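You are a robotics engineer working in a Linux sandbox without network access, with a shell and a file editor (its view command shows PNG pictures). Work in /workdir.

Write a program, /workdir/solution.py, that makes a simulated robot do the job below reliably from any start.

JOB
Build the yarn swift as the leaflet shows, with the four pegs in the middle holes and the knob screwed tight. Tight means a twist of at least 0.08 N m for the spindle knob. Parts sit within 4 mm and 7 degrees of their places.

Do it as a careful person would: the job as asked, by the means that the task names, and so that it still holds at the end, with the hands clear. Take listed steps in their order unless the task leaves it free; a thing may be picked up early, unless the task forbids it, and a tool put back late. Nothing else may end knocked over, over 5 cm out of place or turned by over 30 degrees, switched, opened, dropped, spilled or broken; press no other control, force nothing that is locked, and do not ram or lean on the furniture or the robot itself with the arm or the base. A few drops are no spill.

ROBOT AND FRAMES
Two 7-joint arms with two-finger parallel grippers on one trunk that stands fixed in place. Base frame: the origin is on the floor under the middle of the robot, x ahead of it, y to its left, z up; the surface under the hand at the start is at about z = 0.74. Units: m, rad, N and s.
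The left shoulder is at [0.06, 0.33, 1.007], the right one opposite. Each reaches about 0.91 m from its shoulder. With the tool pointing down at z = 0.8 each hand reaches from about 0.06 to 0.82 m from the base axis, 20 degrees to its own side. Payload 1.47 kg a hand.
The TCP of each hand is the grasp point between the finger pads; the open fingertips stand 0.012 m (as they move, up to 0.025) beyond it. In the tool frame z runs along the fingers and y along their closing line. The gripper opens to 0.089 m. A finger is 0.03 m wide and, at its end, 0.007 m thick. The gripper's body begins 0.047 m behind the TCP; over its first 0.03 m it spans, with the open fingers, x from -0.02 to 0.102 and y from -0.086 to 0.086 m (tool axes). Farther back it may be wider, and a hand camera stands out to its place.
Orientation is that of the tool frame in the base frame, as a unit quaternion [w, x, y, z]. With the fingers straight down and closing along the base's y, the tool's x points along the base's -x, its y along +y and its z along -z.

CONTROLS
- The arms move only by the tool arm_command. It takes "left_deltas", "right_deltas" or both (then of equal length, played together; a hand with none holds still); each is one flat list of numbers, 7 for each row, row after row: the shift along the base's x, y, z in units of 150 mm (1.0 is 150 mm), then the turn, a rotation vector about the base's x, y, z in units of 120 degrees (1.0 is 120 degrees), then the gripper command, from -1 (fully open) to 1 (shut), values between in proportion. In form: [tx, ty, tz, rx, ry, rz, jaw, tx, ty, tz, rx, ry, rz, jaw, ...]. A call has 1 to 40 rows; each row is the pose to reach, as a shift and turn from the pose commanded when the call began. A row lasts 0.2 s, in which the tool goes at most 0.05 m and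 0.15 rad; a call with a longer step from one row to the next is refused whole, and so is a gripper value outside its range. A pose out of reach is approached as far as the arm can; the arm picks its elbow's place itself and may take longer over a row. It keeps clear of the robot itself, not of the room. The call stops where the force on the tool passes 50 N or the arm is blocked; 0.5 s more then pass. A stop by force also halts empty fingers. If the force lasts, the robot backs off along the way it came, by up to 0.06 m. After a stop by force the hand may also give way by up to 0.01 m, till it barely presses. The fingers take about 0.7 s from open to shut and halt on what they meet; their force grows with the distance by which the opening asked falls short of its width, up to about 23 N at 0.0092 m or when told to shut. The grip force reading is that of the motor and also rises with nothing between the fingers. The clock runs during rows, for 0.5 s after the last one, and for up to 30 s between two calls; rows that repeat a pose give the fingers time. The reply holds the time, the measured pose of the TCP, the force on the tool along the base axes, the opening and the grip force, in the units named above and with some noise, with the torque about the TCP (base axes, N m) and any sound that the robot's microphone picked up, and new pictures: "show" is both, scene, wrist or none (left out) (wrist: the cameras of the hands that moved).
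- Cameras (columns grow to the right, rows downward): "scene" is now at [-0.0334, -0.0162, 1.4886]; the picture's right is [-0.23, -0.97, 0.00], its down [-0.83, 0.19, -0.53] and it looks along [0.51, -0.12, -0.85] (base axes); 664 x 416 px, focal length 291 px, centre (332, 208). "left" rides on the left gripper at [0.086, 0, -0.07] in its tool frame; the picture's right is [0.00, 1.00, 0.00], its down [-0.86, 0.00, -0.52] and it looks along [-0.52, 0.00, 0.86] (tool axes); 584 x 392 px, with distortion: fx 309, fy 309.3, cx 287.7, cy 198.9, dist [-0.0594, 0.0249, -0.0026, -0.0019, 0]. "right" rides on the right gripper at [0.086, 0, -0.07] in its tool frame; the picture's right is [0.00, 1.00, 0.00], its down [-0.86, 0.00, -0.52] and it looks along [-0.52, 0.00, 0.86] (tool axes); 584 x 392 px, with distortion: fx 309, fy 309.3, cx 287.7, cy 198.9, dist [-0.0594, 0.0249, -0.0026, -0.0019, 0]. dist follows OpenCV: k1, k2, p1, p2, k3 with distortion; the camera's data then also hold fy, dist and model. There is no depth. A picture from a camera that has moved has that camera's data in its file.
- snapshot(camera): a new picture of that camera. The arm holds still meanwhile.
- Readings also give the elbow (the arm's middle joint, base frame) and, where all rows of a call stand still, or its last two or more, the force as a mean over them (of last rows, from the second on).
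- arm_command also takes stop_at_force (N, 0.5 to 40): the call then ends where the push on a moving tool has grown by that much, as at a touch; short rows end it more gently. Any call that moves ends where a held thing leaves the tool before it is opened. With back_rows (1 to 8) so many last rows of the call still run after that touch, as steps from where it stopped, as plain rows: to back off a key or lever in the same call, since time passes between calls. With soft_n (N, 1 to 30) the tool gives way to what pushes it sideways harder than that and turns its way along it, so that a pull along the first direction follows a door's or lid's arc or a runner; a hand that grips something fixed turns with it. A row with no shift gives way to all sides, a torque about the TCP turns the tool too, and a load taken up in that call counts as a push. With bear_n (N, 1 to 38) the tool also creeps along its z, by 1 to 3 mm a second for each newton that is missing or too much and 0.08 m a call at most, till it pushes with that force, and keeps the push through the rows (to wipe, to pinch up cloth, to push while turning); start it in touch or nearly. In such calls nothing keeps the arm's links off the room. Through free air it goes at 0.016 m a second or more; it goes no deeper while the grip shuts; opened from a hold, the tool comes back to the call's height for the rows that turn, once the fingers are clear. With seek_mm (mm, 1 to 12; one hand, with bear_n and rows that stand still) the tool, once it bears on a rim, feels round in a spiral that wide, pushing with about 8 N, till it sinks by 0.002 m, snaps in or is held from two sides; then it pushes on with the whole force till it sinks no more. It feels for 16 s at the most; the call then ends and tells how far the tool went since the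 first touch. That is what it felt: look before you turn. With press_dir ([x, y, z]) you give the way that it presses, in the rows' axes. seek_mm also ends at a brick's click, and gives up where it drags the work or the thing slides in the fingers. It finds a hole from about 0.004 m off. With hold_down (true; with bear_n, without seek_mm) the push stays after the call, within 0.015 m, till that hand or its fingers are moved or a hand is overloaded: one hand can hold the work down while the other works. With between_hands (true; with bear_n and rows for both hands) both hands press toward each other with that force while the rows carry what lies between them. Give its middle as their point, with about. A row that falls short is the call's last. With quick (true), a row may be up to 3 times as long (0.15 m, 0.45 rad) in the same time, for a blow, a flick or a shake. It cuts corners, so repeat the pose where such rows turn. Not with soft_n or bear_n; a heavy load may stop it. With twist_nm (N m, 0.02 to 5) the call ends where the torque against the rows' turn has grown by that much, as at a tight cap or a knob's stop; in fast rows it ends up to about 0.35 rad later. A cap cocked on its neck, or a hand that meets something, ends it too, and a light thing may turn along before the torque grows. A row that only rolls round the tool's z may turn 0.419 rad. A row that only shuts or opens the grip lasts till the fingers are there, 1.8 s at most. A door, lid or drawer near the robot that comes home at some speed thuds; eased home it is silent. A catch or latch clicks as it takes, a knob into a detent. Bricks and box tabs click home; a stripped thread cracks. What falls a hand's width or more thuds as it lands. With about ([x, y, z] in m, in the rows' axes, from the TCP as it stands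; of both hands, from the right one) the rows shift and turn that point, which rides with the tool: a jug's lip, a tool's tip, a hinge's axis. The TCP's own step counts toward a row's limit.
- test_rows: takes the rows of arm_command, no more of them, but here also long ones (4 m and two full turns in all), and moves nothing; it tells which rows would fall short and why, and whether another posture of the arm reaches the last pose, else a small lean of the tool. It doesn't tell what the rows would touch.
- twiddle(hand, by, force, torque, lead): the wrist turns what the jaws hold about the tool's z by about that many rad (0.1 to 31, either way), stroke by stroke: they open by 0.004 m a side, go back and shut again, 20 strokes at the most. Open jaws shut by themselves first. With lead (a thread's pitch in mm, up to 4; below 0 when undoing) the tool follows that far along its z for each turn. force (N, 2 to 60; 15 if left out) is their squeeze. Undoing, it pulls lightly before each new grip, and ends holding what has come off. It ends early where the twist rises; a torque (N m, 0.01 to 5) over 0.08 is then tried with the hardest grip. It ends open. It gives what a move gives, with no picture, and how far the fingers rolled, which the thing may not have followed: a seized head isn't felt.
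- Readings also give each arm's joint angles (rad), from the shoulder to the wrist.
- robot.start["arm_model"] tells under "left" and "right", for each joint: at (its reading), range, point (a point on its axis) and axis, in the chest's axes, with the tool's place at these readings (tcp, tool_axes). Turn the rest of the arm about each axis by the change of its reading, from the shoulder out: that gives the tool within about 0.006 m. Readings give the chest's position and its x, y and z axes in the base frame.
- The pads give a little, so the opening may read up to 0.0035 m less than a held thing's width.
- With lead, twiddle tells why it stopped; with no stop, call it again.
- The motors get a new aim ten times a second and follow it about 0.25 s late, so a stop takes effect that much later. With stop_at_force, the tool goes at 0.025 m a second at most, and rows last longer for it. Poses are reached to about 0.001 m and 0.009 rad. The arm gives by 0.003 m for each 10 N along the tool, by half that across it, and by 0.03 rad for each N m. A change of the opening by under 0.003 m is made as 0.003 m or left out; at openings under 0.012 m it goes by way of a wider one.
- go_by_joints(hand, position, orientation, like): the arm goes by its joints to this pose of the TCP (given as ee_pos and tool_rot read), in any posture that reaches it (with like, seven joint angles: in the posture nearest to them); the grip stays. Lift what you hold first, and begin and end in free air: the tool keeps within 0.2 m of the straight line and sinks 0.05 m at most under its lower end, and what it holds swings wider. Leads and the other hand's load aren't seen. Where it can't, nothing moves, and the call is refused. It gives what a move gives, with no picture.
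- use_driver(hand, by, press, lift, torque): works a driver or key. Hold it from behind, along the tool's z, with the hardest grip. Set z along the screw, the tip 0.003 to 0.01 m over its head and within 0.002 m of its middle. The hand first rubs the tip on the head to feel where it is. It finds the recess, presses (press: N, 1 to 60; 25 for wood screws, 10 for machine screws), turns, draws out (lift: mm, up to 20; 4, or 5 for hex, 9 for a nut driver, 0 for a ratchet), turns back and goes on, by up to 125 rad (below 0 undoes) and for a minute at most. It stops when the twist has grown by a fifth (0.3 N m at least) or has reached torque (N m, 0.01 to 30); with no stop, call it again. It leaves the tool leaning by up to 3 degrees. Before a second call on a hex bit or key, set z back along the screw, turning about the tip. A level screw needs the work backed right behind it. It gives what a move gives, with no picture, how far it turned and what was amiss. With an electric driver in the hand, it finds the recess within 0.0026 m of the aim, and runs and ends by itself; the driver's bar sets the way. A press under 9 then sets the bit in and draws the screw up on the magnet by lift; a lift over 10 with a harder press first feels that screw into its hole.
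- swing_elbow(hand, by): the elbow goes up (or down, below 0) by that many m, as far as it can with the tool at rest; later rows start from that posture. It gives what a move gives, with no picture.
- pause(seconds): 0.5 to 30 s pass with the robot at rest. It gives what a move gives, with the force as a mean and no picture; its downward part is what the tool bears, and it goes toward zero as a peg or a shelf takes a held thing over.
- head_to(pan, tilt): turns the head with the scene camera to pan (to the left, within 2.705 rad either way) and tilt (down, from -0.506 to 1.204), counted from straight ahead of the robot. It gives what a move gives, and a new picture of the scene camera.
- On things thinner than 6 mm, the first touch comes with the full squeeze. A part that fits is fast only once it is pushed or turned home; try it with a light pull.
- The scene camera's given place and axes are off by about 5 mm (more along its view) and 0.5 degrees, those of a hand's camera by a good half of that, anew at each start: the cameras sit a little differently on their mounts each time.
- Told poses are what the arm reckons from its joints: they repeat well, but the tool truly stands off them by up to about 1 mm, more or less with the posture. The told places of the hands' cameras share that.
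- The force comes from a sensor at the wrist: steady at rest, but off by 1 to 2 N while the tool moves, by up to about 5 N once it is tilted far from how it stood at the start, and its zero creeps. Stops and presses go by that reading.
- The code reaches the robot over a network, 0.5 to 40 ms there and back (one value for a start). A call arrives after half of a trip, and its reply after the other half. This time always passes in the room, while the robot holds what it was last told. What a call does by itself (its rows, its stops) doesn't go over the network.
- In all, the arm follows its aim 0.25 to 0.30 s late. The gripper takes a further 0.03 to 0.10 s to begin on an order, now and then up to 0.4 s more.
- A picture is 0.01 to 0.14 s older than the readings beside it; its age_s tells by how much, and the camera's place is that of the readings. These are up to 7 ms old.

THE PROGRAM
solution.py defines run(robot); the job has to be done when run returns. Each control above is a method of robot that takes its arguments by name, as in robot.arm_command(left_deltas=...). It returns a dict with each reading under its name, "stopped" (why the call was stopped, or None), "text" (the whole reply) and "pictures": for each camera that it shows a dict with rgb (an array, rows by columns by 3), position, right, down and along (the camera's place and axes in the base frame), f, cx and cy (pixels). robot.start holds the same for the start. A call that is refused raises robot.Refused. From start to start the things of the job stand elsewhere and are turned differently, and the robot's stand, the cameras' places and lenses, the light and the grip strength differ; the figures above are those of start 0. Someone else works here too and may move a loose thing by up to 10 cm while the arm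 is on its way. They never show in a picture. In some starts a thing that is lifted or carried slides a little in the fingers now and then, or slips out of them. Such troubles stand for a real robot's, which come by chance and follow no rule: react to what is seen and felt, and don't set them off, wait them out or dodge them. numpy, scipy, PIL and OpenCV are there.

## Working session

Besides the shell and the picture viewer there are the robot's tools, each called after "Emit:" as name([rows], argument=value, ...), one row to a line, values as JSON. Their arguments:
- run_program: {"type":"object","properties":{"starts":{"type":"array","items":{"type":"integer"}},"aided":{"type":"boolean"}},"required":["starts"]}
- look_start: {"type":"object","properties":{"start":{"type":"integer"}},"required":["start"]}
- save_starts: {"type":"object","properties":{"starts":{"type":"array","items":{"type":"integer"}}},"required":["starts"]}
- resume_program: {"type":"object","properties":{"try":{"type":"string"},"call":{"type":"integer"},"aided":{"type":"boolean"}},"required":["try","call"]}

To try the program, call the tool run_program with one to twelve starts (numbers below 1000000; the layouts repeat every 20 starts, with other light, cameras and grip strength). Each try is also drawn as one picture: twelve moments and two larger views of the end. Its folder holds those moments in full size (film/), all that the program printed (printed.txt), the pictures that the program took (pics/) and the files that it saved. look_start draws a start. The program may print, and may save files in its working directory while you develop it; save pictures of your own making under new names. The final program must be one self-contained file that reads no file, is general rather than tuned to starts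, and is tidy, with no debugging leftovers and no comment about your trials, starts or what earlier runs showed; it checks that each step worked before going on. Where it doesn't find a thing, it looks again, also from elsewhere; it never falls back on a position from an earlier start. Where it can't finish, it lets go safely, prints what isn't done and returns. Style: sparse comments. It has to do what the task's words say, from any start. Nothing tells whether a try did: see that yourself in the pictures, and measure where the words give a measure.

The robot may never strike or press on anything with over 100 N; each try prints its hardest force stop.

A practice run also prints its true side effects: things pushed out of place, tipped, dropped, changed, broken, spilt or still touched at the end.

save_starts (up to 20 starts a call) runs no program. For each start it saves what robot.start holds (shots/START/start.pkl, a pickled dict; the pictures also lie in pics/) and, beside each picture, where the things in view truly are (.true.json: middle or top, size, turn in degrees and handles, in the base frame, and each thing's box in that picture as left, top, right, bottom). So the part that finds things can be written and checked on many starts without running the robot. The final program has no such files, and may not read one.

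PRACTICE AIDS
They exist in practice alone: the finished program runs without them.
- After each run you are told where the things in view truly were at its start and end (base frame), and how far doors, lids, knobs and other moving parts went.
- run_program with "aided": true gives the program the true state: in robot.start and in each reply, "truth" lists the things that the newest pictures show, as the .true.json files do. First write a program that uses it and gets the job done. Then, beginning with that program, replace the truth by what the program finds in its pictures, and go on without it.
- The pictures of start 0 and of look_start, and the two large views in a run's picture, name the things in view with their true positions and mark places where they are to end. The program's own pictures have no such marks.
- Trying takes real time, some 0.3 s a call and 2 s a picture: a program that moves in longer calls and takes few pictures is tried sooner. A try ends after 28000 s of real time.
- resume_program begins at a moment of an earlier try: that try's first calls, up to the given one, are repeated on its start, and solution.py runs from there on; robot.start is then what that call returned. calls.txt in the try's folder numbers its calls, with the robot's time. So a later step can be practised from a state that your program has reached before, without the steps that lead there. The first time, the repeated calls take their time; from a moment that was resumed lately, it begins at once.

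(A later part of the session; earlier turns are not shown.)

```bash
cd /workdir; cat src/e_hand.py src/f_room.py src/g_scene.py
```

```text
# ---------------------------------------------------------------- arms

def finger_reach(opening):
    """How far the fingertips stand beyond the TCP."""
    return 0.025 - 0.013 * (opening / 0.089) ** 3


def fingers_at(opening):
    """The solids of the fingers, as they hide things from the hand's camera."""
    shape, half, tip = Shape(), opening / 2, finger_reach(opening)
    for s in (-1, 1):
        for x, inner, outer, z0, z1 in ((0.0165, 0.0, 0.008, tip - 0.045, tip),
                                        (0.0105, 0.0, 0.014, tip - 0.060, tip - 0.007),
                                        (0.0190, 0.002, 0.040, tip - 0.085, tip - 0.044)):
            y0, y1 = sorted((s * (half + inner), s * (half + outer)))
            shape.boxes.append((np.array([-x, y0, z0]), np.array([x, y1, z1])))
    return shape


def gripper_points(opening):
    """Points on the outside of the gripper, its camera and the wrist, in the tool frame."""
    half, tip = opening / 2, finger_reach(opening)
    side = [(half, tip), (half + 0.007, tip), (half + 0.013, tip - 0.008), (half + 0.014, -0.01),
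            (half + 0.026, -0.025), (0.05 + half * 0.4, -0.035), (0.068 + half * 0.4, -0.047)]
    points = [(x, s * y, z) for y, z in side for s in (-1, 1) for x in (-0.015, -0.005, 0.005, 0.015)]
    points += [(x, y, -0.047) for x in np.arange(-0.02, 0.021, 0.01) for y in np.arange(-0.04, 0.041, 0.01)]
    points += [(x, y, -0.047) for x in np.linspace(0.03, 0.102, 8) for y in (-0.02, -0.007, 0.007, 0.02)]
    points += [(0.108, y, z) for y in (-0.02, 0.02) for z in (-0.07, -0.1)]
    points += [(r * np.cos(a), r * np.sin(a), z) for r, z in ((0.04, -0.077), (0.052, -0.11), (0.06, -0.16), (0.07, -0.22))
               for a in np.arange(20) * np.pi / 10]
    return np.array(points)


class Hand:
    def __init__(self, robot, side):
        self.robot, self.side = robot, side
        self.sign = 1 if side == 'left' else -1
        self.model = {key: np.array(value) for key, value in robot.start['arm_model'][side].items()}
        self.chest = pose(robot.start['chest position'], np.array(robot.start['chest axes']).T)
        self.shoulder = apply(self.chest, self.model['point'][0])
        self.rest = downward(0.30, self.sign * 0.48, 1.03, np.pi)
        self.mount = Body(None, np.eye(4))
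        self.calibrated, self.held, self.hold = False, None, None
        self.missed = []
        self.note(robot.start)
        self.jaw = float(np.clip(1 - 2 * self.opening / 0.0888, -1, 1))

    def note(self, reply):
        self.reply = reply
        w, x, y, z = reply[self.side + '_tool_rot']
        self.T = pose(reply[self.side + '_ee_pos'], Rotation.from_quat([x, y, z, w]).as_matrix())
        self.joints = np.array(reply[self.side + '_joint angles'])
        self.opening = reply[self.side + '_opening']
        self.force = np.array(reply.get(self.side + '_mean force', reply[self.side + '_contact_force']))
        if self.held:
            self.held.T = self.T @ self.hold
        return reply

    def forward(self, joints):
        """The tool's pose and its Jacobian at these joint angles."""
        T, axes, points = self.chest, [], []
        for angle, axis, point in zip(joints - self.model['at'], self.model['axis'], self.model['point']):
            axes.append(T[:3, :3] @ axis)
            points.append(apply(T, point))
            T = T @ pose(point, turn(axis * angle)) @ pose(-point)
        T = T @ pose(self.model['tcp'], self.model['tool_axes'].T)
        return T, np.hstack([np.cross(axes, T[:3, 3] - points), axes]).T

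    def bearing(self, T):
        return np.arctan2(T[1, 3] - self.shoulder[1], T[0, 3] - self.shoulder[0])

    def wrist(self, T):
        """The last joint's turn, about the vertical, with the elbow up."""
        return wrap(yaw_of(T) - self.bearing(T) - np.pi)

    def slack(self, T):
        """How far a pose lies inside the arm's reach, in m; below 0 it is out of reach."""
        flange = T[:3, 3] - 0.247 * T[:3, 2] - self.shoulder
        out = np.hypot(*flange[:2])
        span = np.hypot(out - 0.076 * abs(T[2, 2]), flange[2] - 0.076 * (T[:2, 2] @ flange[:2]) / out)
        wrist, across = 2.8 - 0.8 * lean_of(T) - abs(self.wrist(T)), 1.35 + self.sign * np.arctan2(flange[1], flange[0])
        missed = [np.linalg.norm((T - M)[:3] * [0.1, 0.1, 0.1, 1]) - 0.04 for M in self.missed]
        return min(0.648 - span, out - 0.17, 0.2 * wrist, 0.4 * across, *missed)

    def posture(self, T):
        """Joint angles for a pose with the elbow up, or None."""
        joints = np.array([-self.sign * self.bearing(T), 0, 0, 2.0, 0, 1.1, self.sign * self.wrist(T)])
        for _ in range(40):
            now, J = self.forward(joints)
            miss = np.r_[T[:3, 3] - now[:3, 3], turn_vector(T[:3, :3] @ now[:3, :3].T)]
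            if np.abs(miss).max() < 3e-4:
                low, high = self.model['range'].T
                return joints if ((joints > low + 0.05) & (joints < high - 0.05)).all() else None
            J[:, 2] = 0
            joints = joints + np.clip(J.T @ np.linalg.solve(J @ J.T + 1e-4 * np.eye(6), miss), -0.4, 0.4)
        return None

    def line(self, start, end, step):
        """Poses from start to end, turning the way that keeps the wrist off its stop."""
        swing = wrap(self.bearing(end) - self.bearing(start)) + self.wrist(end) - self.wrist(start)
        lean = turn_vector(start[:3, :3].T @ turn(-UP * swing) @ end[:3, :3])
        shift = end[:3, 3] - start[:3, 3]
        count = int(max(np.linalg.norm(shift) / step, (abs(swing) + np.linalg.norm(lean)) / 0.14)) + 1
        return [pose(start[:3, 3] + shift * t, turn(UP * swing * t) @ start[:3, :3] @ turn(lean * t))
                for t in np.arange(1, count + 1) / count]

    def play(self, shifts, turns, **options):
        """One call; tells whether it was stopped."""
        rows = np.c_[np.array(shifts) / 0.15, np.array(turns) / np.radians(120), np.full(len(turns), self.jaw)]
        return bool(self.note(self.robot.arm_command(**{self.side + '_deltas': rows.ravel().tolist()}, **options))['stopped'])

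    def follow(self, poses, **options):
        while poses:
            count = 1
            while count < min(len(poses), 40) and np.trace(poses[count][:3, :3] @ self.T[:3, :3].T) > -0.9:
                count += 1
            if self.play([T[:3, 3] - self.T[:3, 3] for T in poses[:count]],
                         [turn_vector(T[:3, :3] @ self.T[:3, :3].T) for T in poses[:count]], **options):
                return True
            poses = poses[count:]
        return False

    def roll(self, angle, step=0.145, **options):
        """Turns the tool on the spot, clockwise as seen from above."""
        count = int(np.ceil(angle / step - 1e-6))
        return self.play(np.zeros((count, 3)), np.outer(np.arange(1, count + 1) * angle / count, -UP), **options)

    def move(self, *targets, step=0.04, rest=1, **options):
        poses = [self.T]
        for target in targets:
            poses += self.line(poses[-1], target, step)
        return self.follow(poses[1:] + poses[-1:] * rest, **options)

    def grip(self, opening):
        self.jaw = float(np.clip(1 - 2 * opening / 0.089, -1, 1))
        self.move(rest=2)

    def twist(self):
        """The torque on the resting tool about the vertical."""
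        return np.mean([self.note(self.robot.pause(seconds=0.5))[self.side + '_ft_torque'][2] for _ in range(3)])

    def twisted(self):
        return max(abs(self.joints[2]), abs(self.joints[4])) > 0.6

    def look(self):
        picture = self.robot.snapshot(camera=self.side)['pictures'][self.side]
        return View(picture, self.mount, [Body(fingers_at(self.opening), self.T)])

    def straighten(self, T):
        """Goes to a pose in free air, in the posture with the elbow up."""
        joints = self.posture(T)
        if joints is None:
            return
        x, y, z, w = Rotation.from_matrix(T[:3, :3]).as_quat().tolist()
        try:
            self.note(self.robot.go_by_joints(hand=self.side, position=T[:3, 3].tolist(), orientation=[w, x, y, z],
                                              like=joints.tolist()))
        except self.robot.Refused:
            self.note(self.robot.swing_elbow(hand=self.side, by=0.3))


# ---------------------------------------------------------------- free space

def distance_map(mask):
    return cv2.distanceTransform(np.uint8(~mask), cv2.DIST_L2, 5) * CELL


def underside(body):
    """Points on a part's outside, in its own frame, for keeping it clear of things."""
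    if body.shape.boxes:
        _, length, width, _ = LOOKS[body.name]
        return np.array([(x, y, 0) for x in np.linspace(-length / 2, length / 2, 29) for y in (-width / 2, 0, width / 2)])
    return np.vstack(body.shape.hulls() + [np.outer(np.linspace(0, body.shape.drums[-1][1], 8), UP)])


class Room:
    """The table's top, the leaning leaflets and the other things on it, as the head camera shows them."""
    CLUTTER_HEIGHT, LEAFLET_SLOPE = 0.04, np.radians(58)

    def __init__(self, view, known):
        shown = colours(view)
        green, glare, parts = (a > 0.5 for a in from_above(
            view, [shown['table'], shown['glare'], view.silhouettes(known, 3)], TABLE))
        opened = cv2.morphologyEx(np.uint8(green | parts), cv2.MORPH_OPEN, np.ones((5, 5), np.uint8))
        _, labels, stats, _ = cv2.connectedComponentsWithStats(opened)
        main = (labels == 1 + stats[1:, cv2.CC_STAT_AREA].argmax()) & green
        corners = cv2.boxPoints(cv2.minAreaRect(cv2.findNonZero(np.uint8(main))))
        top = cv2.fillConvexPoly(np.zeros(green.shape, np.uint8), np.int32(corners.round()), 1) > 0
        self.to_edge = distance_map(~top)
        other = (self.to_edge > 0.012) & ~green & ~parts
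        large = cv2.morphologyEx(np.uint8(other), cv2.MORPH_OPEN, np.ones((17, 41), np.uint8))
        _, labels = cv2.connectedComponents(large)
        rear = GRID_X[top].max() - 0.05
        leaflets = np.isin(labels, labels[(large > 0) & (GRID_X > rear)])
        front = np.where(leaflets, GRID_X, rear + 0.15).min(0)
        self.leaflet_front = cv2.erode(front[None], np.ones((1, 21), np.uint8))[0]
        self.to_clutter = distance_map(other & ~glare & (GRID_X < self.leaflet_front))

    def tour(self):
        """Places from which hand cameras see the whole table."""
        x = GRID_X[self.to_edge > 0].min()
        return [np.array([x + ahead, y, TABLE]) for y, ahead in ((0.3, 0.1), (0.3, 0.28), (0.05, 0.28), (0.05, 0.1),
                                                                  (-0.2, 0.1), (-0.2, 0.3), (-0.42, 0.3), (-0.42, 0.1))]

    def gaps(self, points, bodies):
        """Each point's distance from the nearest thing; all things count as reaching down to the table."""
        i, j = cell_of(points)
        height = points[..., 2] - TABLE
        gap = np.hypot(self.to_clutter[i, j], np.maximum(height - self.CLUTTER_HEIGHT, 0))
        slope = self.LEAFLET_SLOPE
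        leaflet = (self.leaflet_front[j] - points[..., 0]) * np.sin(slope) + height * np.cos(slope)
        gap = np.minimum(gap, np.maximum(leaflet, height - 0.27))
        for body in bodies:
            local = apply(inverse(body.T), points)
            if body.T[2, 2] < 0.9:
                hull = np.vstack(body.shape.hulls())
                low, high = hull.min(0), hull.max(0)
                out = np.maximum(np.maximum(low - local, local - high), 0)
                gap = np.minimum(gap, np.linalg.norm(out, axis=-1))
                continue
            for low, high in body.shape.boxes:
                out = np.maximum(local - high, [1, 1, 0] * (low - local) - UP)
                gap = np.minimum(gap, np.linalg.norm(np.maximum(out, 0), axis=-1) + np.minimum(out.max(-1), 0))
            if body.shape.drums:
                out = np.hypot(local[..., 0], local[..., 1]) - max(r for _, _, r in body.shape.drums)
                over = local[..., 2] - body.shape.drums[-1][1]
                gap = np.minimum(gap, np.hypot(np.maximum(out, 0), np.maximum(over, 0)) + np.minimum(np.maximum(out, over), 0))
        return gap


# ---------------------------------------------------------------- what is where

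# height of the underside above the table, and turn from the spindle foot
SEATS = {'spindle foot': (0.0, 0.0), 'cross foot': (0.0, np.pi / 2), 'ring': (0.018, 0.0),
         'lower arm': (0.038, 0.0), 'upper arm': (0.038, np.pi / 2), 'knob': (0.055, 0.0)}
FEET, ARMS = ('spindle foot', 'cross foot'), ('lower arm', 'upper arm')
BARS = FEET + ARMS
LYING = (0.004, 0.004, 0.001, 0.003, 0.003, 0.03)
SPINNING = (0.0004, 0.0004, 0.0002, 0.001, 0.001, 0.05)
LAP_PLAY = (0.0002, 0.0002, 0.0001, 0.001, 0.001, 0.012)
FINE, WIDE = (9, 6, 4, 2.5, 2, 2), (14, 9, 6, 4, 2.5, 2, 2)


def log(*words):
    pass


def seat_on(foot, name):
    height, turned = SEATS[name]
    return foot @ flat(0, 0, height, turned)


def peg_seats(lower, upper):
    return [arm @ pose([s * MIDDLE_HOLE, 0, ARM[2] - TENON]) for arm in (lower, upper) for s in (-1, 1)]


def rack_seats(holder):
    return [holder @ pose([x * HOLDER_PITCH, y * HOLDER_PITCH, HOLDER[2] - TENON]) for x in (-0.5, 0.5) for y in (-0.5, 0.5)]


def nearest_turn(T, like, period):
    """T, turned about its own z by whole periods to come nearest to another pose."""
    miss = yaw_of(like) - yaw_of(T)
    return T @ flat(0, 0, 0, miss - wrap(miss, period))


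class Scene:
    """The parts and their poses, kept up to date from pictures."""

    def __init__(self):
        self.parts = {name: part(name, flat(0.45, 0, TABLE)) for name in (*SEATS, 'holder')}
        self.pegs = [part('peg', T) for T in rack_seats(self.parts['holder'].T)]
        self.racked, self.built = list(self.pegs), []
        self.lost = [*self.parts.values(), *self.pegs]
        self.room = None

    def bodies(self, *without):
        return [body for body in [*self.parts.values(), *self.pegs] if body not in without and body not in self.lost]

    def company(self, body):
        """The bodies that go where this one goes."""
        if body in self.built:
            return list(self.built)
        if body in self.racked or body.name == 'holder':
            return [self.parts['holder'], *self.racked]
        return [body]

    def lose(self, body):
        self.lost += [other for other in self.company(body) if other not in self.lost]

    def put(self, body, T):
        bodies = self.company(body)
        carry(bodies, T @ inverse(body.T))
        self.lost = [other for other in self.lost if other not in bodies]

    def seat(self, name):
        T = seat_on(self.parts['spindle foot'].T, name)
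        if name == 'upper arm':
            T = flat(*T[:3, 3], yaw_of(self.parts['lower arm'].T) + np.pi / 2)
        return T

    def holes(self):
        return peg_seats(*(self.parts[name].T for name in ARMS))

    def vacant(self, seats):
        return [k for k, T in enumerate(seats) if all(apart(T, peg.T) > 0.01 for peg in self.pegs if peg in self.built + self.racked)]

    def survey(self, view):
        """First guesses for all parts from a picture of the head camera."""
        for notched, plain in (FEET, ARMS):
            pair = [part(plain, T) for score, T in candidates(view, plain, count=2) if score > 0.7]
            for body in pair:
                fit([view], [Group([body], LYING)], reaches=(3, 2, 2))
            pair.sort(key=lambda body: -notch_shows(view, body))
            names = (plain,) if len(pair) == 1 and notch_shows(view, pair[0]) < 0.02 else (notched, plain)
            for name, body in zip(names, pair):
                self.put(self.parts[name], flat(*body.T[:2, 3], TABLE, yaw_of(body.T)))
        for name, least in (('holder', 0.5), ('ring', 0.6), ('knob', 0.6)):
            for score, T in candidates(view, name, self.bodies(), count=1):
                if score > least:
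                    self.put(self.parts[name], T)

    def track(self, view, bodies, spread=LYING, starts=None, reaches=FINE, least=0.65, frame=None, joints=()):
        """Fits bodies that move as one, but for their joints; they keep their poses unless the picture bears a fit out."""
        before = [body.T for body in bodies]
        others, best = self.bodies(*bodies), (-1.0, before)
        for start in [before[0]] if starts is None else starts:
            for body, T in zip(bodies, before):
                body.T = start @ inverse(before[0]) @ T
            fit([view], [Group(bodies, spread, frame), *(Group(*joint) for joint in joints)], others, reaches)
            best = max(best, (agreement(view, bodies, others), [body.T for body in bodies]), key=lambda pair: pair[0])
            if best[0] > 0.92:
                break
        log('track', view, bodies, others, best)
        for body, T in zip(bodies, best[1] if best[0] >= least else before):
            body.T = T
        return best[0] if best[0] >= least else 0.0

    def guesses(self, view, body, near, period, z=TABLE):
        """Poses by colour and outline that no other known part explains."""
        others = self.bodies(*self.company(body))
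        return [nearest_turn(T, body.T, period) for _, T in candidates(view, body.name, near=near, radius=0.2, z=z)
                if not any(np.linalg.norm(T[:3, 3] - other.T[:3, 3]) < 0.015 for other in others)]

    def spot(self, view, body, near=None):
        """Finds a part in a picture: where it was, else by its colour and outline nearby."""
        if body in self.built:
            return self.spot_swift(view, near)
        bodies = self.company(body)
        lead = bodies[0]
        if not self.track(view, bodies, least=0.75):
            starts = self.guesses(view, lead, lead.T[:3, 3] if near is None else near, np.pi / 2 if lead.name == 'holder' else np.pi)
            if not self.track(view, bodies, starts=[lead.T] + starts, reaches=WIDE):
                return False
        self.put(lead, lead.T)
        return True

    def joints(self, bodies):
        """What can turn within the swift: each bar a little in its lap joint, and the arms on the spindle."""
        pegs = [body for body in bodies if body.name == 'peg']
        bars = [[bar] + [peg for peg in pegs if bar.name in ARMS and abs(apply(inverse(bar.T), peg.T[:3, 3])[1]) < 0.02]
                for bar in bodies if bar.name in BARS]
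        top = [body for body in bodies if body.name in ARMS] + pegs
        return [(bar, LAP_PLAY) for bar in bars] + [(top, SPINNING)] * (0 < len(top) < len(bodies))

    def spot_swift(self, view, near=None):
        """Finds what is built; its arms may have turned on the feet."""
        top = [body for body in self.built if body.name in (*ARMS, 'peg')]
        base = [body for body in self.built if body not in top]
        if not self.track(view, self.built, least=0.75, joints=self.joints(self.built)):
            seen, rest = (top, base) if top else (base, [])
            lead, before, joints = seen[0], seen[0].T, self.joints(seen)
            starts = [before @ flat(0, 0, 0, a) for a in (0, -0.08, 0.08, -0.16, 0.16, -0.27, -0.4, -0.55, 0.3, 0.5)]
            found = self.track(view, seen, starts=starts, reaches=WIDE, least=0.65, joints=joints)
            if not found:
                period = np.pi / sum(body.name in BARS for body in seen)
                starts = self.guesses(view, lead, before[:3, 3] if near is None else near, period, before[2, 3])
                found = self.track(view, seen, starts=[before] + starts, reaches=WIDE, least=0.6, joints=joints)
            if not found:
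                return False
            if rest:
                carry(rest, pose(lead.T[:3, 3] - before[:3, 3]))
                turned = yaw_of(lead.T) - yaw_of(before)
                starts = [rest[0].T @ flat(0, 0, 0, a) for a in (turned, 0, turned / 2, turned - 0.12, turned + 0.12)]
                carry(rest, starts[0] @ inverse(rest[0].T))
                self.lost = [body for body in self.lost if body not in self.built]
                self.track(view, rest, SPINNING, starts, least=0.55, joints=self.joints(rest))
        self.put(self.built[0], self.built[0].T)
        return True

    def glance(self, view, *without):
        """Brings the loose parts that a picture shows up to date."""
        for body in self.parts.values():
            if body not in [*self.built, *self.lost, *without] and view.inside(view.project(body.T[:3, 3]), 30):
                self.spot(view, body)

    def spot_load(self, view, hand):
        """Fits the held part, which may have slid or swung between the pads."""
        body = hand.held
        pads = hand.T @ pose([0, 0, finger_reach(hand.opening) - 0.008])
        before = body.T
        score = self.track(view, [body], (0.001, 0.001, 0.0004, 0.012, 0.01, 0.008), least=0.45, frame=pads)
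        if score < 0.72:
            starts = [pads @ pose([x, 0, z], turn([0, swing, 0])) @ inverse(pads) @ before
                      for swing in (0, 0.1, -0.1, 0.22, -0.22) for z in (0, 0.004, 0.009) for x in (0, 0.006, -0.006)]
            score = self.track(view, [body], (0.003, 0.001, 0.003, 0.012, 0.06, 0.008), starts, WIDE, max(score + 0.1, 0.6), pads) or score
        hand.hold = inverse(hand.T) @ body.T
        log('hold', body.name, score, hand.hold[:3, 3] * 1000, np.degrees(turn_vector((inverse(before) @ body.T)[:3, :3])))
        return score

    def seated(self, view, body, seat, slack=0.0):
        """Whether the picture shows the part at its seat, or up to slack above it."""
        if not self.track(view, [body], (0.002, 0.002, 0.003, 0.02, 0.02, 0.03), least=0.55):
            return False
        miss = inverse(seat) @ body.T
        log('seated', body.name, miss[:3, 3] * 1000, np.degrees(lean_of(miss)), np.degrees(wrap(yaw_of(miss), np.pi)))
        askew = body.name in BARS and abs(wrap(yaw_of(miss), np.pi)) > 0.09
        return np.hypot(*miss[:2, 3]) < 0.003 and -0.004 < miss[2, 3] < 0.003 + slack and lean_of(miss) < 0.09 and not askew
```

```bash
cd /workdir; cat src/h_plan.py; sed -n 1,200p src/i_job.py
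```

```text
# ---------------------------------------------------------------- planning

# width between the fingers, and how high on the part the fingertips are set
GRIPS = {'spindle foot': (0.036, 0.003), 'cross foot': (0.036, 0.003), 'lower arm': (0.030, 0.003),
         'upper arm': (0.030, 0.003), 'ring': (0.046, 0.004), 'knob': (0.030, 0.005), 'peg': (0.015, 0.058)}
OFF_CENTRE, JAW_PLAY = 0.039, 0.014
Plan = namedtuple('Plan', 'cost hand hold grasp goal place')


def holds(name):
    """Ways to hold an upright part: (cost, the part's pose in the tool frame)."""
    width, height = GRIPS[name]
    tips = pose([0, 0, -finger_reach(width)])
    if name in BARS:
        return [(cost, inverse(downward(x * np.cos(yaw), 0, height, yaw) @ tips))
                for x, cost in ((OFF_CENTRE, 0.0), (-OFF_CENTRE, 0.5)) for yaw in (0, np.pi)]
    return [(lean * 2, inverse(downward(0, 0, height, 0) @ pose([0, 0, 0], turn([0, -lean, 0])) @ tips))
            for lean in ((0.0, 0.25, 0.5) if name == 'peg' else (0.0,))]


def spins(T, name):
    """The poses that are the same as T for this part."""
    count = 2 if name in BARS else 24
    return [T @ flat(0, 0, 0, 2 * np.pi * k / count) for k in range(count)]


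class Planner:
    def __init__(self, scene, hands):
        self.scene, self.hands = scene, hands

    def gap(self, hand, poses, opening):
        """The least distance of the gripper and its load from everything, over these poses."""
        points = gripper_points(opening)
        if hand.held:
            points = np.vstack([points, apply(hand.hold, underside(hand.held))])
        points = np.vstack([apply(T, points) for T in poses])
        return min(self.scene.room.gaps(points, self.scene.bodies(hand.held)).min(), points[:, 2].min() - TABLE)

    def route(self, hand, target):
        """The corners of a level way that clears everything; loads are carried low, empty hands go high."""
        lowest = max(hand.T[2, 3], target[2, 3])
        if not hand.held and apart(hand.T, target) > 0.03:
            lowest = max(lowest, TABLE + 0.17)
        routes = []
        for back in (0.0, 0.1, 0.2):
            for z in np.arange(lowest, max(1.1, lowest + 0.01), 0.015):
                stops = [at_height(hand.T, z), at_height(target, z)]
                if back:
                    stops[1:1] = [shifted(T, [max(min(0.3 - T[0, 3], 0), -back), 0, 0]) for T in stops]
                poses = stops[:1] + [T for a, b in zip(stops, stops[1:]) for T in hand.line(a, b, 0.012)]
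                slack = min(hand.slack(T) for T in poses) - min(0, hand.slack(hand.T), hand.slack(target))
                routes.append((min(self.gap(hand, poses, hand.opening), 0.025 + 3 * slack), stops))
                if routes[-1][0] >= 0.02:
                    return stops
        gap, stops = max(routes, key=lambda route: route[0])
        return stops if gap > 0.003 else None

    def viewpoint(self, hands, place, yaw=None, height=0.19):
        """A hand, and a pose from which its camera sees a place well."""
        options = []
        for hand in hands:
            for turned in np.arange(0, 2 * np.pi, np.pi / 8) + (yaw or 0):
                for lean in (0.0, 0.3):
                    for ahead in (0.0, 0.04, -0.04, -0.1):
                        T = downward(*place[:2], TABLE + height, turned) @ pose([0, 0, 0], turn([0, -lean, 0])) @ pose([ahead, 0, 0])
                        wish = abs(hand.wrist(T)) * 0.02 if yaw is None else abs(wrap(turned - yaw)) * 0.2
                        cost = wish + lean + abs(ahead) - 10 * min(hand.slack(T), 0.02) + 0.1 * apart(T, hand.T)
                        options.append((cost, hand, T))
        for _, hand, T in sorted(options, key=lambda option: option[0]):
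            if hand.slack(T) > 0 and self.gap(hand, [T], 0.089) > 0.025:
                return hand, T
        return None

    def rate(self, hand, poses, body):
        """The cost of each tool pose for holding a part."""
        points = gripper_points(GRIPS[body.name][0] + JAW_PLAY)
        gaps = self.scene.room.gaps(np.array([apply(T, points) for T in poses]), self.scene.bodies(body)).min(1)
        slack = np.array([min(hand.slack(T), hand.slack(shifted(T, UP * 0.09))) for T in poses])
        cost = 30 * np.maximum(0.02 - gaps, 0) + 12 * np.maximum(0.05 - slack, 0) + 0.03 * np.abs([hand.wrist(T) for T in poses])
        return np.where((gaps > 0.002) & (slack > 0), cost, np.inf)

    def is_free(self, body, goal, support):
        return self.scene.room.gaps(apply(goal, underside(body)), self.scene.bodies(body, *support)).min() > 0.004

    def transfer(self, body, goals, support=()):
        """The best plan for taking a part to one of the goals, or None."""
        free = [(k, T) for k, goal in enumerate(goals) if self.is_free(body, goal, support) for T in spins(goal, body.name)]
        starts = [body.T] if body.name in BARS else spins(body.T, body.name)
        best = None
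        for hand in self.hands if free else ():
            for cost, hold in holds(body.name):
                if best and cost >= best.cost:
                    continue
                a = self.rate(hand, [T @ inverse(hold) for T in starts], body)
                b = self.rate(hand, [T @ inverse(hold) for _, T in free], body)
                total = cost + a.min() + b.min()
                if total < (best.cost if best else np.inf):
                    k, place = free[b.argmin()]
                    grasp = starts[a.argmin()] @ inverse(hold)
                    best = Plan(total, hand, inverse(grasp) @ body.T, grasp, k, place @ inverse(starts[a.argmin()]) @ body.T)
        return best

    def rehearse(self, site, move_foot):
        """The cost of building the whole swift at a site, going through the steps in thought."""
        scene = self.scene
        before = [(body, body.T) for body in scene.bodies()]
        total, placed = 0.0, []
        steps = [(scene.parts[name], seat_on(site, name)) for name in SEATS]
        steps += zip(scene.pegs, peg_seats(*(seat_on(site, name) for name in ARMS)))
        for body, goal in steps:
            if move_foot or body.name != 'spindle foot':
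                plan = self.transfer(body, [goal], placed)
                total += plan.cost if plan else 20
            body.T = goal
            placed.append(body)
        for body, T in before:
            body.T = T
        return total

    def site(self):
        """A better place for the spindle foot, or None if it lies well."""
        scene, room = self.scene, self.scene.room
        foot, cross, holder = (scene.parts[name] for name in (*FEET, 'holder'))
        x, y, yaw = (a.ravel() for a in np.meshgrid(np.arange(0.25, 0.68, 0.01), np.arange(-0.3, 0.35, 0.01), np.arange(0, np.pi, np.pi / 18)))
        x, y, yaw = np.r_[foot.T[0, 3], x], np.r_[foot.T[1, 3], y], np.r_[yaw_of(foot.T), yaw]

        def along(field, half, *turns):
            t = np.linspace(-half, half, 15)[:, None]
            return np.min([field[cell_of(np.dstack([x + t * np.cos(yaw + a), y + t * np.sin(yaw + a)]))].min(0) for a in turns], 0)

        def field(height, bodies):
            return room.gaps(np.dstack([GRID_X, GRID_Y, np.full(GRID_X.shape, TABLE + height)]), bodies)

        low = np.minimum(field(0, scene.bodies(foot, cross)), room.to_edge)
        tall = field(0.038, [holder, *scene.pegs])
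        feet = np.minimum(along(np.minimum(low, field(0, [cross])), 0.1, 0), along(low, 0.1, np.pi / 2)) - 0.021
        arms = np.minimum(along(np.minimum(tall, field(0, [scene.parts['knob']])), 0.15, 0, np.pi / 2),
                          along(field(0, [scene.parts['upper arm']]), 0.15, 0)) - 0.018
        creep = along(tall, 0.15, -0.2, -0.4, np.pi / 2 - 0.2, np.pi / 2 - 0.4) - 0.018
        sweep = tall[cell_of(np.stack([x, y], 1))] - 0.16
        reach = [np.hypot(x - hand.shoulder[0], y - hand.shoulder[1]) for hand in self.hands]
        cost = (40 * np.maximum(0.035 - feet, 0) + 25 * np.maximum(0.04 - arms, 0) + 25 * np.maximum(0.025 - creep, 0)
                + 5 * np.maximum(0.02 - sweep, 0) + 10 * np.maximum(reach[0] - 0.58, 0) + 10 * np.maximum(reach[1] - 0.52, 0)
                + 0.3 * np.hypot(x - x[0], y - y[0]) + 0.7)
        cost[0] -= 0.7
        cost[(feet < 0.008) | (arms < 0.008)] = np.inf
        options = [(np.inf, None)]
        for _ in range(12):
            k = cost.argmin()
            if np.isinf(cost[k]) or len(options) > 4 and min(total for total, _ in options) < 20:
                break
            site = flat(x[k], y[k], TABLE, yaw[k]) if k else foot.T
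            options.append((cost[k] + self.rehearse(site, k > 0), site if k else None))
            log('site', k, x[k], y[k], np.degrees(yaw[k]), feet[k], arms[k], sweep[k], cost[k], options[-1][0])
            cost[(np.hypot(x - x[k], y - y[k]) < 0.025) & (np.abs(wrap(yaw - yaw[k], np.pi)) < 0.2)] = np.inf
        return min(options, key=lambda option: option[0])[1]

    def clearings(self, body, near, count=12):
        """Poses on the open table for a part, away from the swift and nearest first."""
        scene = self.scene
        x, y, yaw = (a.ravel() for a in np.meshgrid(np.arange(0.2, 0.7, 0.02), np.arange(-0.4, 0.45, 0.02), np.arange(0, np.pi, np.pi / 8)))
        field = np.minimum(scene.room.gaps(np.dstack([GRID_X, GRID_Y, np.full(GRID_X.shape, TABLE)]), scene.bodies(body)), scene.room.to_edge)
        if scene.built and body not in scene.built:
            field = np.minimum(field, np.hypot(GRID_X - scene.built[0].T[0, 3], GRID_Y - scene.built[0].T[1, 3]) - 0.14)
        t = np.linspace(-0.5, 0.5, 15)[:, None] * LOOKS[body.name][1] * (LOOKS[body.name][2] > 0)
        gap = field[cell_of(np.dstack([x + t * np.cos(yaw), y + t * np.sin(yaw)]))].min(0) - GRIPS[body.name][0] / 2
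        cost = 30 * np.maximum(0.045 - gap, 0) + np.hypot(x - near[0], y - near[1])
        poses = []
        while len(poses) < count:
            k = cost.argmin()
            poses.append(flat(x[k], y[k], TABLE, yaw[k]))
            cost[np.hypot(x - x[k], y - y[k]) < 0.03] = np.inf
        return poses

# ---------------------------------------------------------------- the job

PITCH, PRESS, TIGHT, STROKE = 0.00125, 9.0, 0.08, 1.9


class Trouble(Exception):
    """A step didn't go as planned and has to be looked at anew."""


class Job:
    def __init__(self, robot):
        self.robot = robot
        self.hands = [Hand(robot, side) for side in ('left', 'right')]
        self.scene = Scene()
        self.planner = Planner(self.scene, self.hands)
        self.tight = self.checked = False

    # ------------------------------------------------------------ moving about

    def wake(self):
        """Draws both hands back from the start, before anything is known of the table."""
        for hand in self.hands:
            back = np.array([0.34, hand.sign * max(0.36, abs(hand.T[1, 3]) - 0.15), 1.05]) - hand.T[:3, 3]
            count = int(np.linalg.norm(back) / 0.04) + 1
            hand.follow([shifted(hand.T, back * k / count) for k in range(1, count + 1)])
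            hand.straighten(hand.rest)

    def travel(self, hand, target):
        """Up, across and down to the target, with the other hand out of the way."""
        if target is not hand.rest:
            self.park(self.hands[hand is self.hands[0]])
        stops = self.planner.route(hand, target)
        if stops is None:
            raise Trouble(f'no free way for the {hand.side} arm')
        poses = hand.line(hand.T, stops[0], 0.025) if stops[0][2, 3] > hand.T[2, 3] + 0.001 else []
        for a, b in zip(stops, stops[1:]):
            poses += poses[-1:] + hand.line(a, b, 0.035)
        if stops[-1][2, 3] > target[2, 3] + 0.001:
            poses += poses[-1:] + hand.line(stops[-1], target, 0.02)
        stopped = hand.follow(poses + poses[-1:])
        self.check_hold(hand)
        if stopped or np.abs(hand.T - target).max() > 0.04 or np.linalg.norm(hand.T[:3, 3] - target[:3, 3]) > 0.008:
            if not stopped and target is not hand.rest:
                hand.missed.append(target)
            raise Trouble(f"the {hand.side} arm didn't get there")

    def park(self, hand):
        if apart(hand.T, hand.rest) > 0.02:
            self.travel(hand, hand.rest)
        if not hand.held and hand.twisted():
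            hand.straighten(hand.rest)

    # ------------------------------------------------------------ looking

    def overview(self):
        for hand in self.hands if self.scene.room else ():
            self.park(hand)
        return View(self.robot.head_to(pan=0.0, tilt=1.0)['pictures']['scene'], Body(None, np.eye(4)))

    def look_at(self, place, hands=None, yaw=None, height=0.19):
        found = self.planner.viewpoint(hands or self.hands, place, yaw, height)
        if not found:
            raise Trouble('no hand can look there')
        self.travel(*found)
        return found[0].look()

    def survey(self):
        self.wake()
        view = self.overview()
        self.scene.survey(view)
        self.scene.room = Room(view, self.scene.bodies())

    def calibrate(self, hand):
        """Fits the camera's true place on the hand from views of one bar from several sides."""
        scene = self.scene
        bars = [scene.parts[name] for name in BARS[1:] if scene.parts[name] not in scene.lost]
        if not bars:
            return self.find(scene.parts['cross foot'])
        body = min(bars, key=lambda bar: abs(np.hypot(*(bar.T[:2, 3] - hand.shoulder[:2])) - 0.4) + 0.1 * (bar.name in FEET))
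        views = []
        for wrist, height in ((-1.9, 0.19), (-0.3, 0.15), (1.5, 0.17)):
            before = body.T
            views.append(self.look_at(body.T[:3, 3], [hand], hand.bearing(body.T) + np.pi + wrist, height))
            if not scene.spot(views[-1], body):
                scene.lose(body)
                raise Trouble(f'the {body.name} is not where it was')
            if len(views) > 1 and apart(before, body.T) > 0.012:
                raise Trouble(f'the {body.name} was moved')
            body.T = flat(*body.T[:2, 3], TABLE, yaw_of(body.T))
        fit(views, [Group([body], (0.004, 0.004, 0, 0, 0, 0.03))], scene.bodies(body), (16, 12, 8, 6, 4, 2.5, 2, 2),
            mount_spread=[0.003] * 3 + [0.006] * 3)
        scores = [agreement(view, [body], scene.bodies(body)) for view in views]
        log('cal', hand.mount.T[:3, 3] * 1000, np.degrees(turn_vector(hand.mount.T[:3, :3])), np.array(scores))
        if min(scores) < 0.65:
            hand.mount.T = np.eye(4)
            raise Trouble(f"the {hand.side} camera's views don't agree")
        hand.calibrated = True
        for view in views:
            scene.glance(view, body)

    def find(self, body):
        """Looks for a part: where it was last, where the head camera suspects it, then all over the table."""
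        scene = self.scene
        lead = scene.company(body)[0]

        def places():
            yield lead.T[:3, 3]
            for _, T in candidates(self.overview(), lead.name, scene.bodies(), count=5):
                if scene.room.to_edge[cell_of(T[:3, 3])] > 0:
                    yield T[:3, 3]
            yield from scene.room.tour()

        for place in places():
            if self.planner.viewpoint(self.hands, place, height=0.24):
                if scene.spot(self.look_at(place, height=0.24), lead, place):
                    scene.room = Room(self.overview(), scene.bodies())
                    return
        raise Trouble(f"the {lead.name} can't be found")

    # ------------------------------------------------------------ handling

    def check_hold(self, hand):
        body = hand.held
        if body and hand.opening < GRIPS[body.name][0] - 0.006:
            hand.held = None
            body.T = flat(*body.T[:2, 3], TABLE, yaw_of(body.T))
            self.scene.lose(body)
            raise Trouble(f'the {body.name} slipped out of the fingers')

    def reach_for(self, hand, body, hold):
        """Sets the open fingers round a part, looking on the way; False if it has to be planned anew."""
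        scene = self.scene
        hand.grip(GRIPS[body.name][0] + JAW_PLAY)
        grasp = body.T @ inverse(hold)
        heights = [z for z in (0.16, 0.12, 0.09) if hand.slack(shifted(grasp, UP * z)) > 0.005]
        for height in heights[:1] + [0.05]:
            planned = body.T
            self.travel(hand, shifted(grasp, UP * height))
            view = hand.look()
            if not scene.spot(view, body):
                if height < 0.1 and heights:
                    return False
                scene.lose(body)
                raise Trouble(f'the {body.name} is not where it was')
            if height > 0.1:
                scene.glance(view, *scene.company(body))
            if apart(planned, body.T) > 0.006 or np.abs(planned - body.T).max() > 0.08:
                return False
            grasp = body.T @ inverse(hold)
        if self.planner.rate(hand, [grasp], body)[0] == np.inf:
            return False
        hand.move(at_height(grasp, hand.T[2, 3]), shifted(grasp, UP * 0.035), step=0.015, rest=0)
        if hand.move(grasp, step=0.004, stop_at_force=4):
            raise Trouble(f'the fingers met something at the {body.name}')
        return bool(scene.track(hand.look(), scene.company(body), (0.001, 0.001, 0.0005, 0.002, 0.002, 0.01), least=0.5))

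    def pick(self, body, goals):
        """Takes a part up so that it can be put at one of the goals."""
        scene = self.scene
        for _ in range(5):
            plan = self.planner.transfer(body, goals, scene.built)
            if not plan:
                raise Trouble(f'no way to take the {body.name}')
            hand = plan.hand
            log('plan', body.name, plan.cost, hand.side, plan.grasp[:3, 3], yaw_of(plan.grasp), lean_of(plan.grasp))
            if hand.twisted():
                self.park(hand)
            if self.reach_for(hand, body, plan.hold):
                break
        else:
            scene.lose(body)
            raise Trouble(f"can't get at the {body.name}")
        hand.grip(0)
        if abs(hand.opening - GRIPS[body.name][0] + 0.001) > 0.004:
            scene.lose(body)
            raise Trouble(f"the fingers didn't shut on the {body.name}")
        hand.held, hand.hold = body, inverse(hand.T) @ body.T
        hand.hold[1, 3] = plan.hold[1, 3]
        if body in scene.racked:
            scene.racked.remove(body)
        hand.move(shifted(hand.T, UP * 0.025), step=0.005)
        self.check_hold(hand)
        scene.spot_load(hand.look(), hand)
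        return plan

    def release(self, hand):
        """Opens the fingers a little and draws them up."""
        body, hand.held = hand.held, None
        if hand.jaw == 1:
            hand.grip((GRIPS[body.name][0] if body else hand.opening) + JAW_PLAY)
        hand.move(shifted(hand.T, UP * 0.035), step=0.007, rest=0)

    def set_down(self, hand, goal):
        """Puts the held part on the table."""
        self.travel(hand, shifted(goal @ inverse(hand.hold), UP * 0.03))
        self.scene.spot_load(hand.look(), hand)
        target = goal @ inverse(hand.hold)
        hand.move(at_height(target, hand.T[2, 3]), shifted(target, UP * 0.02), step=0.006, rest=0)
        hand.move(shifted(target, -UP * 0.005), step=0.002, rest=0, stop_at_force=3)
```

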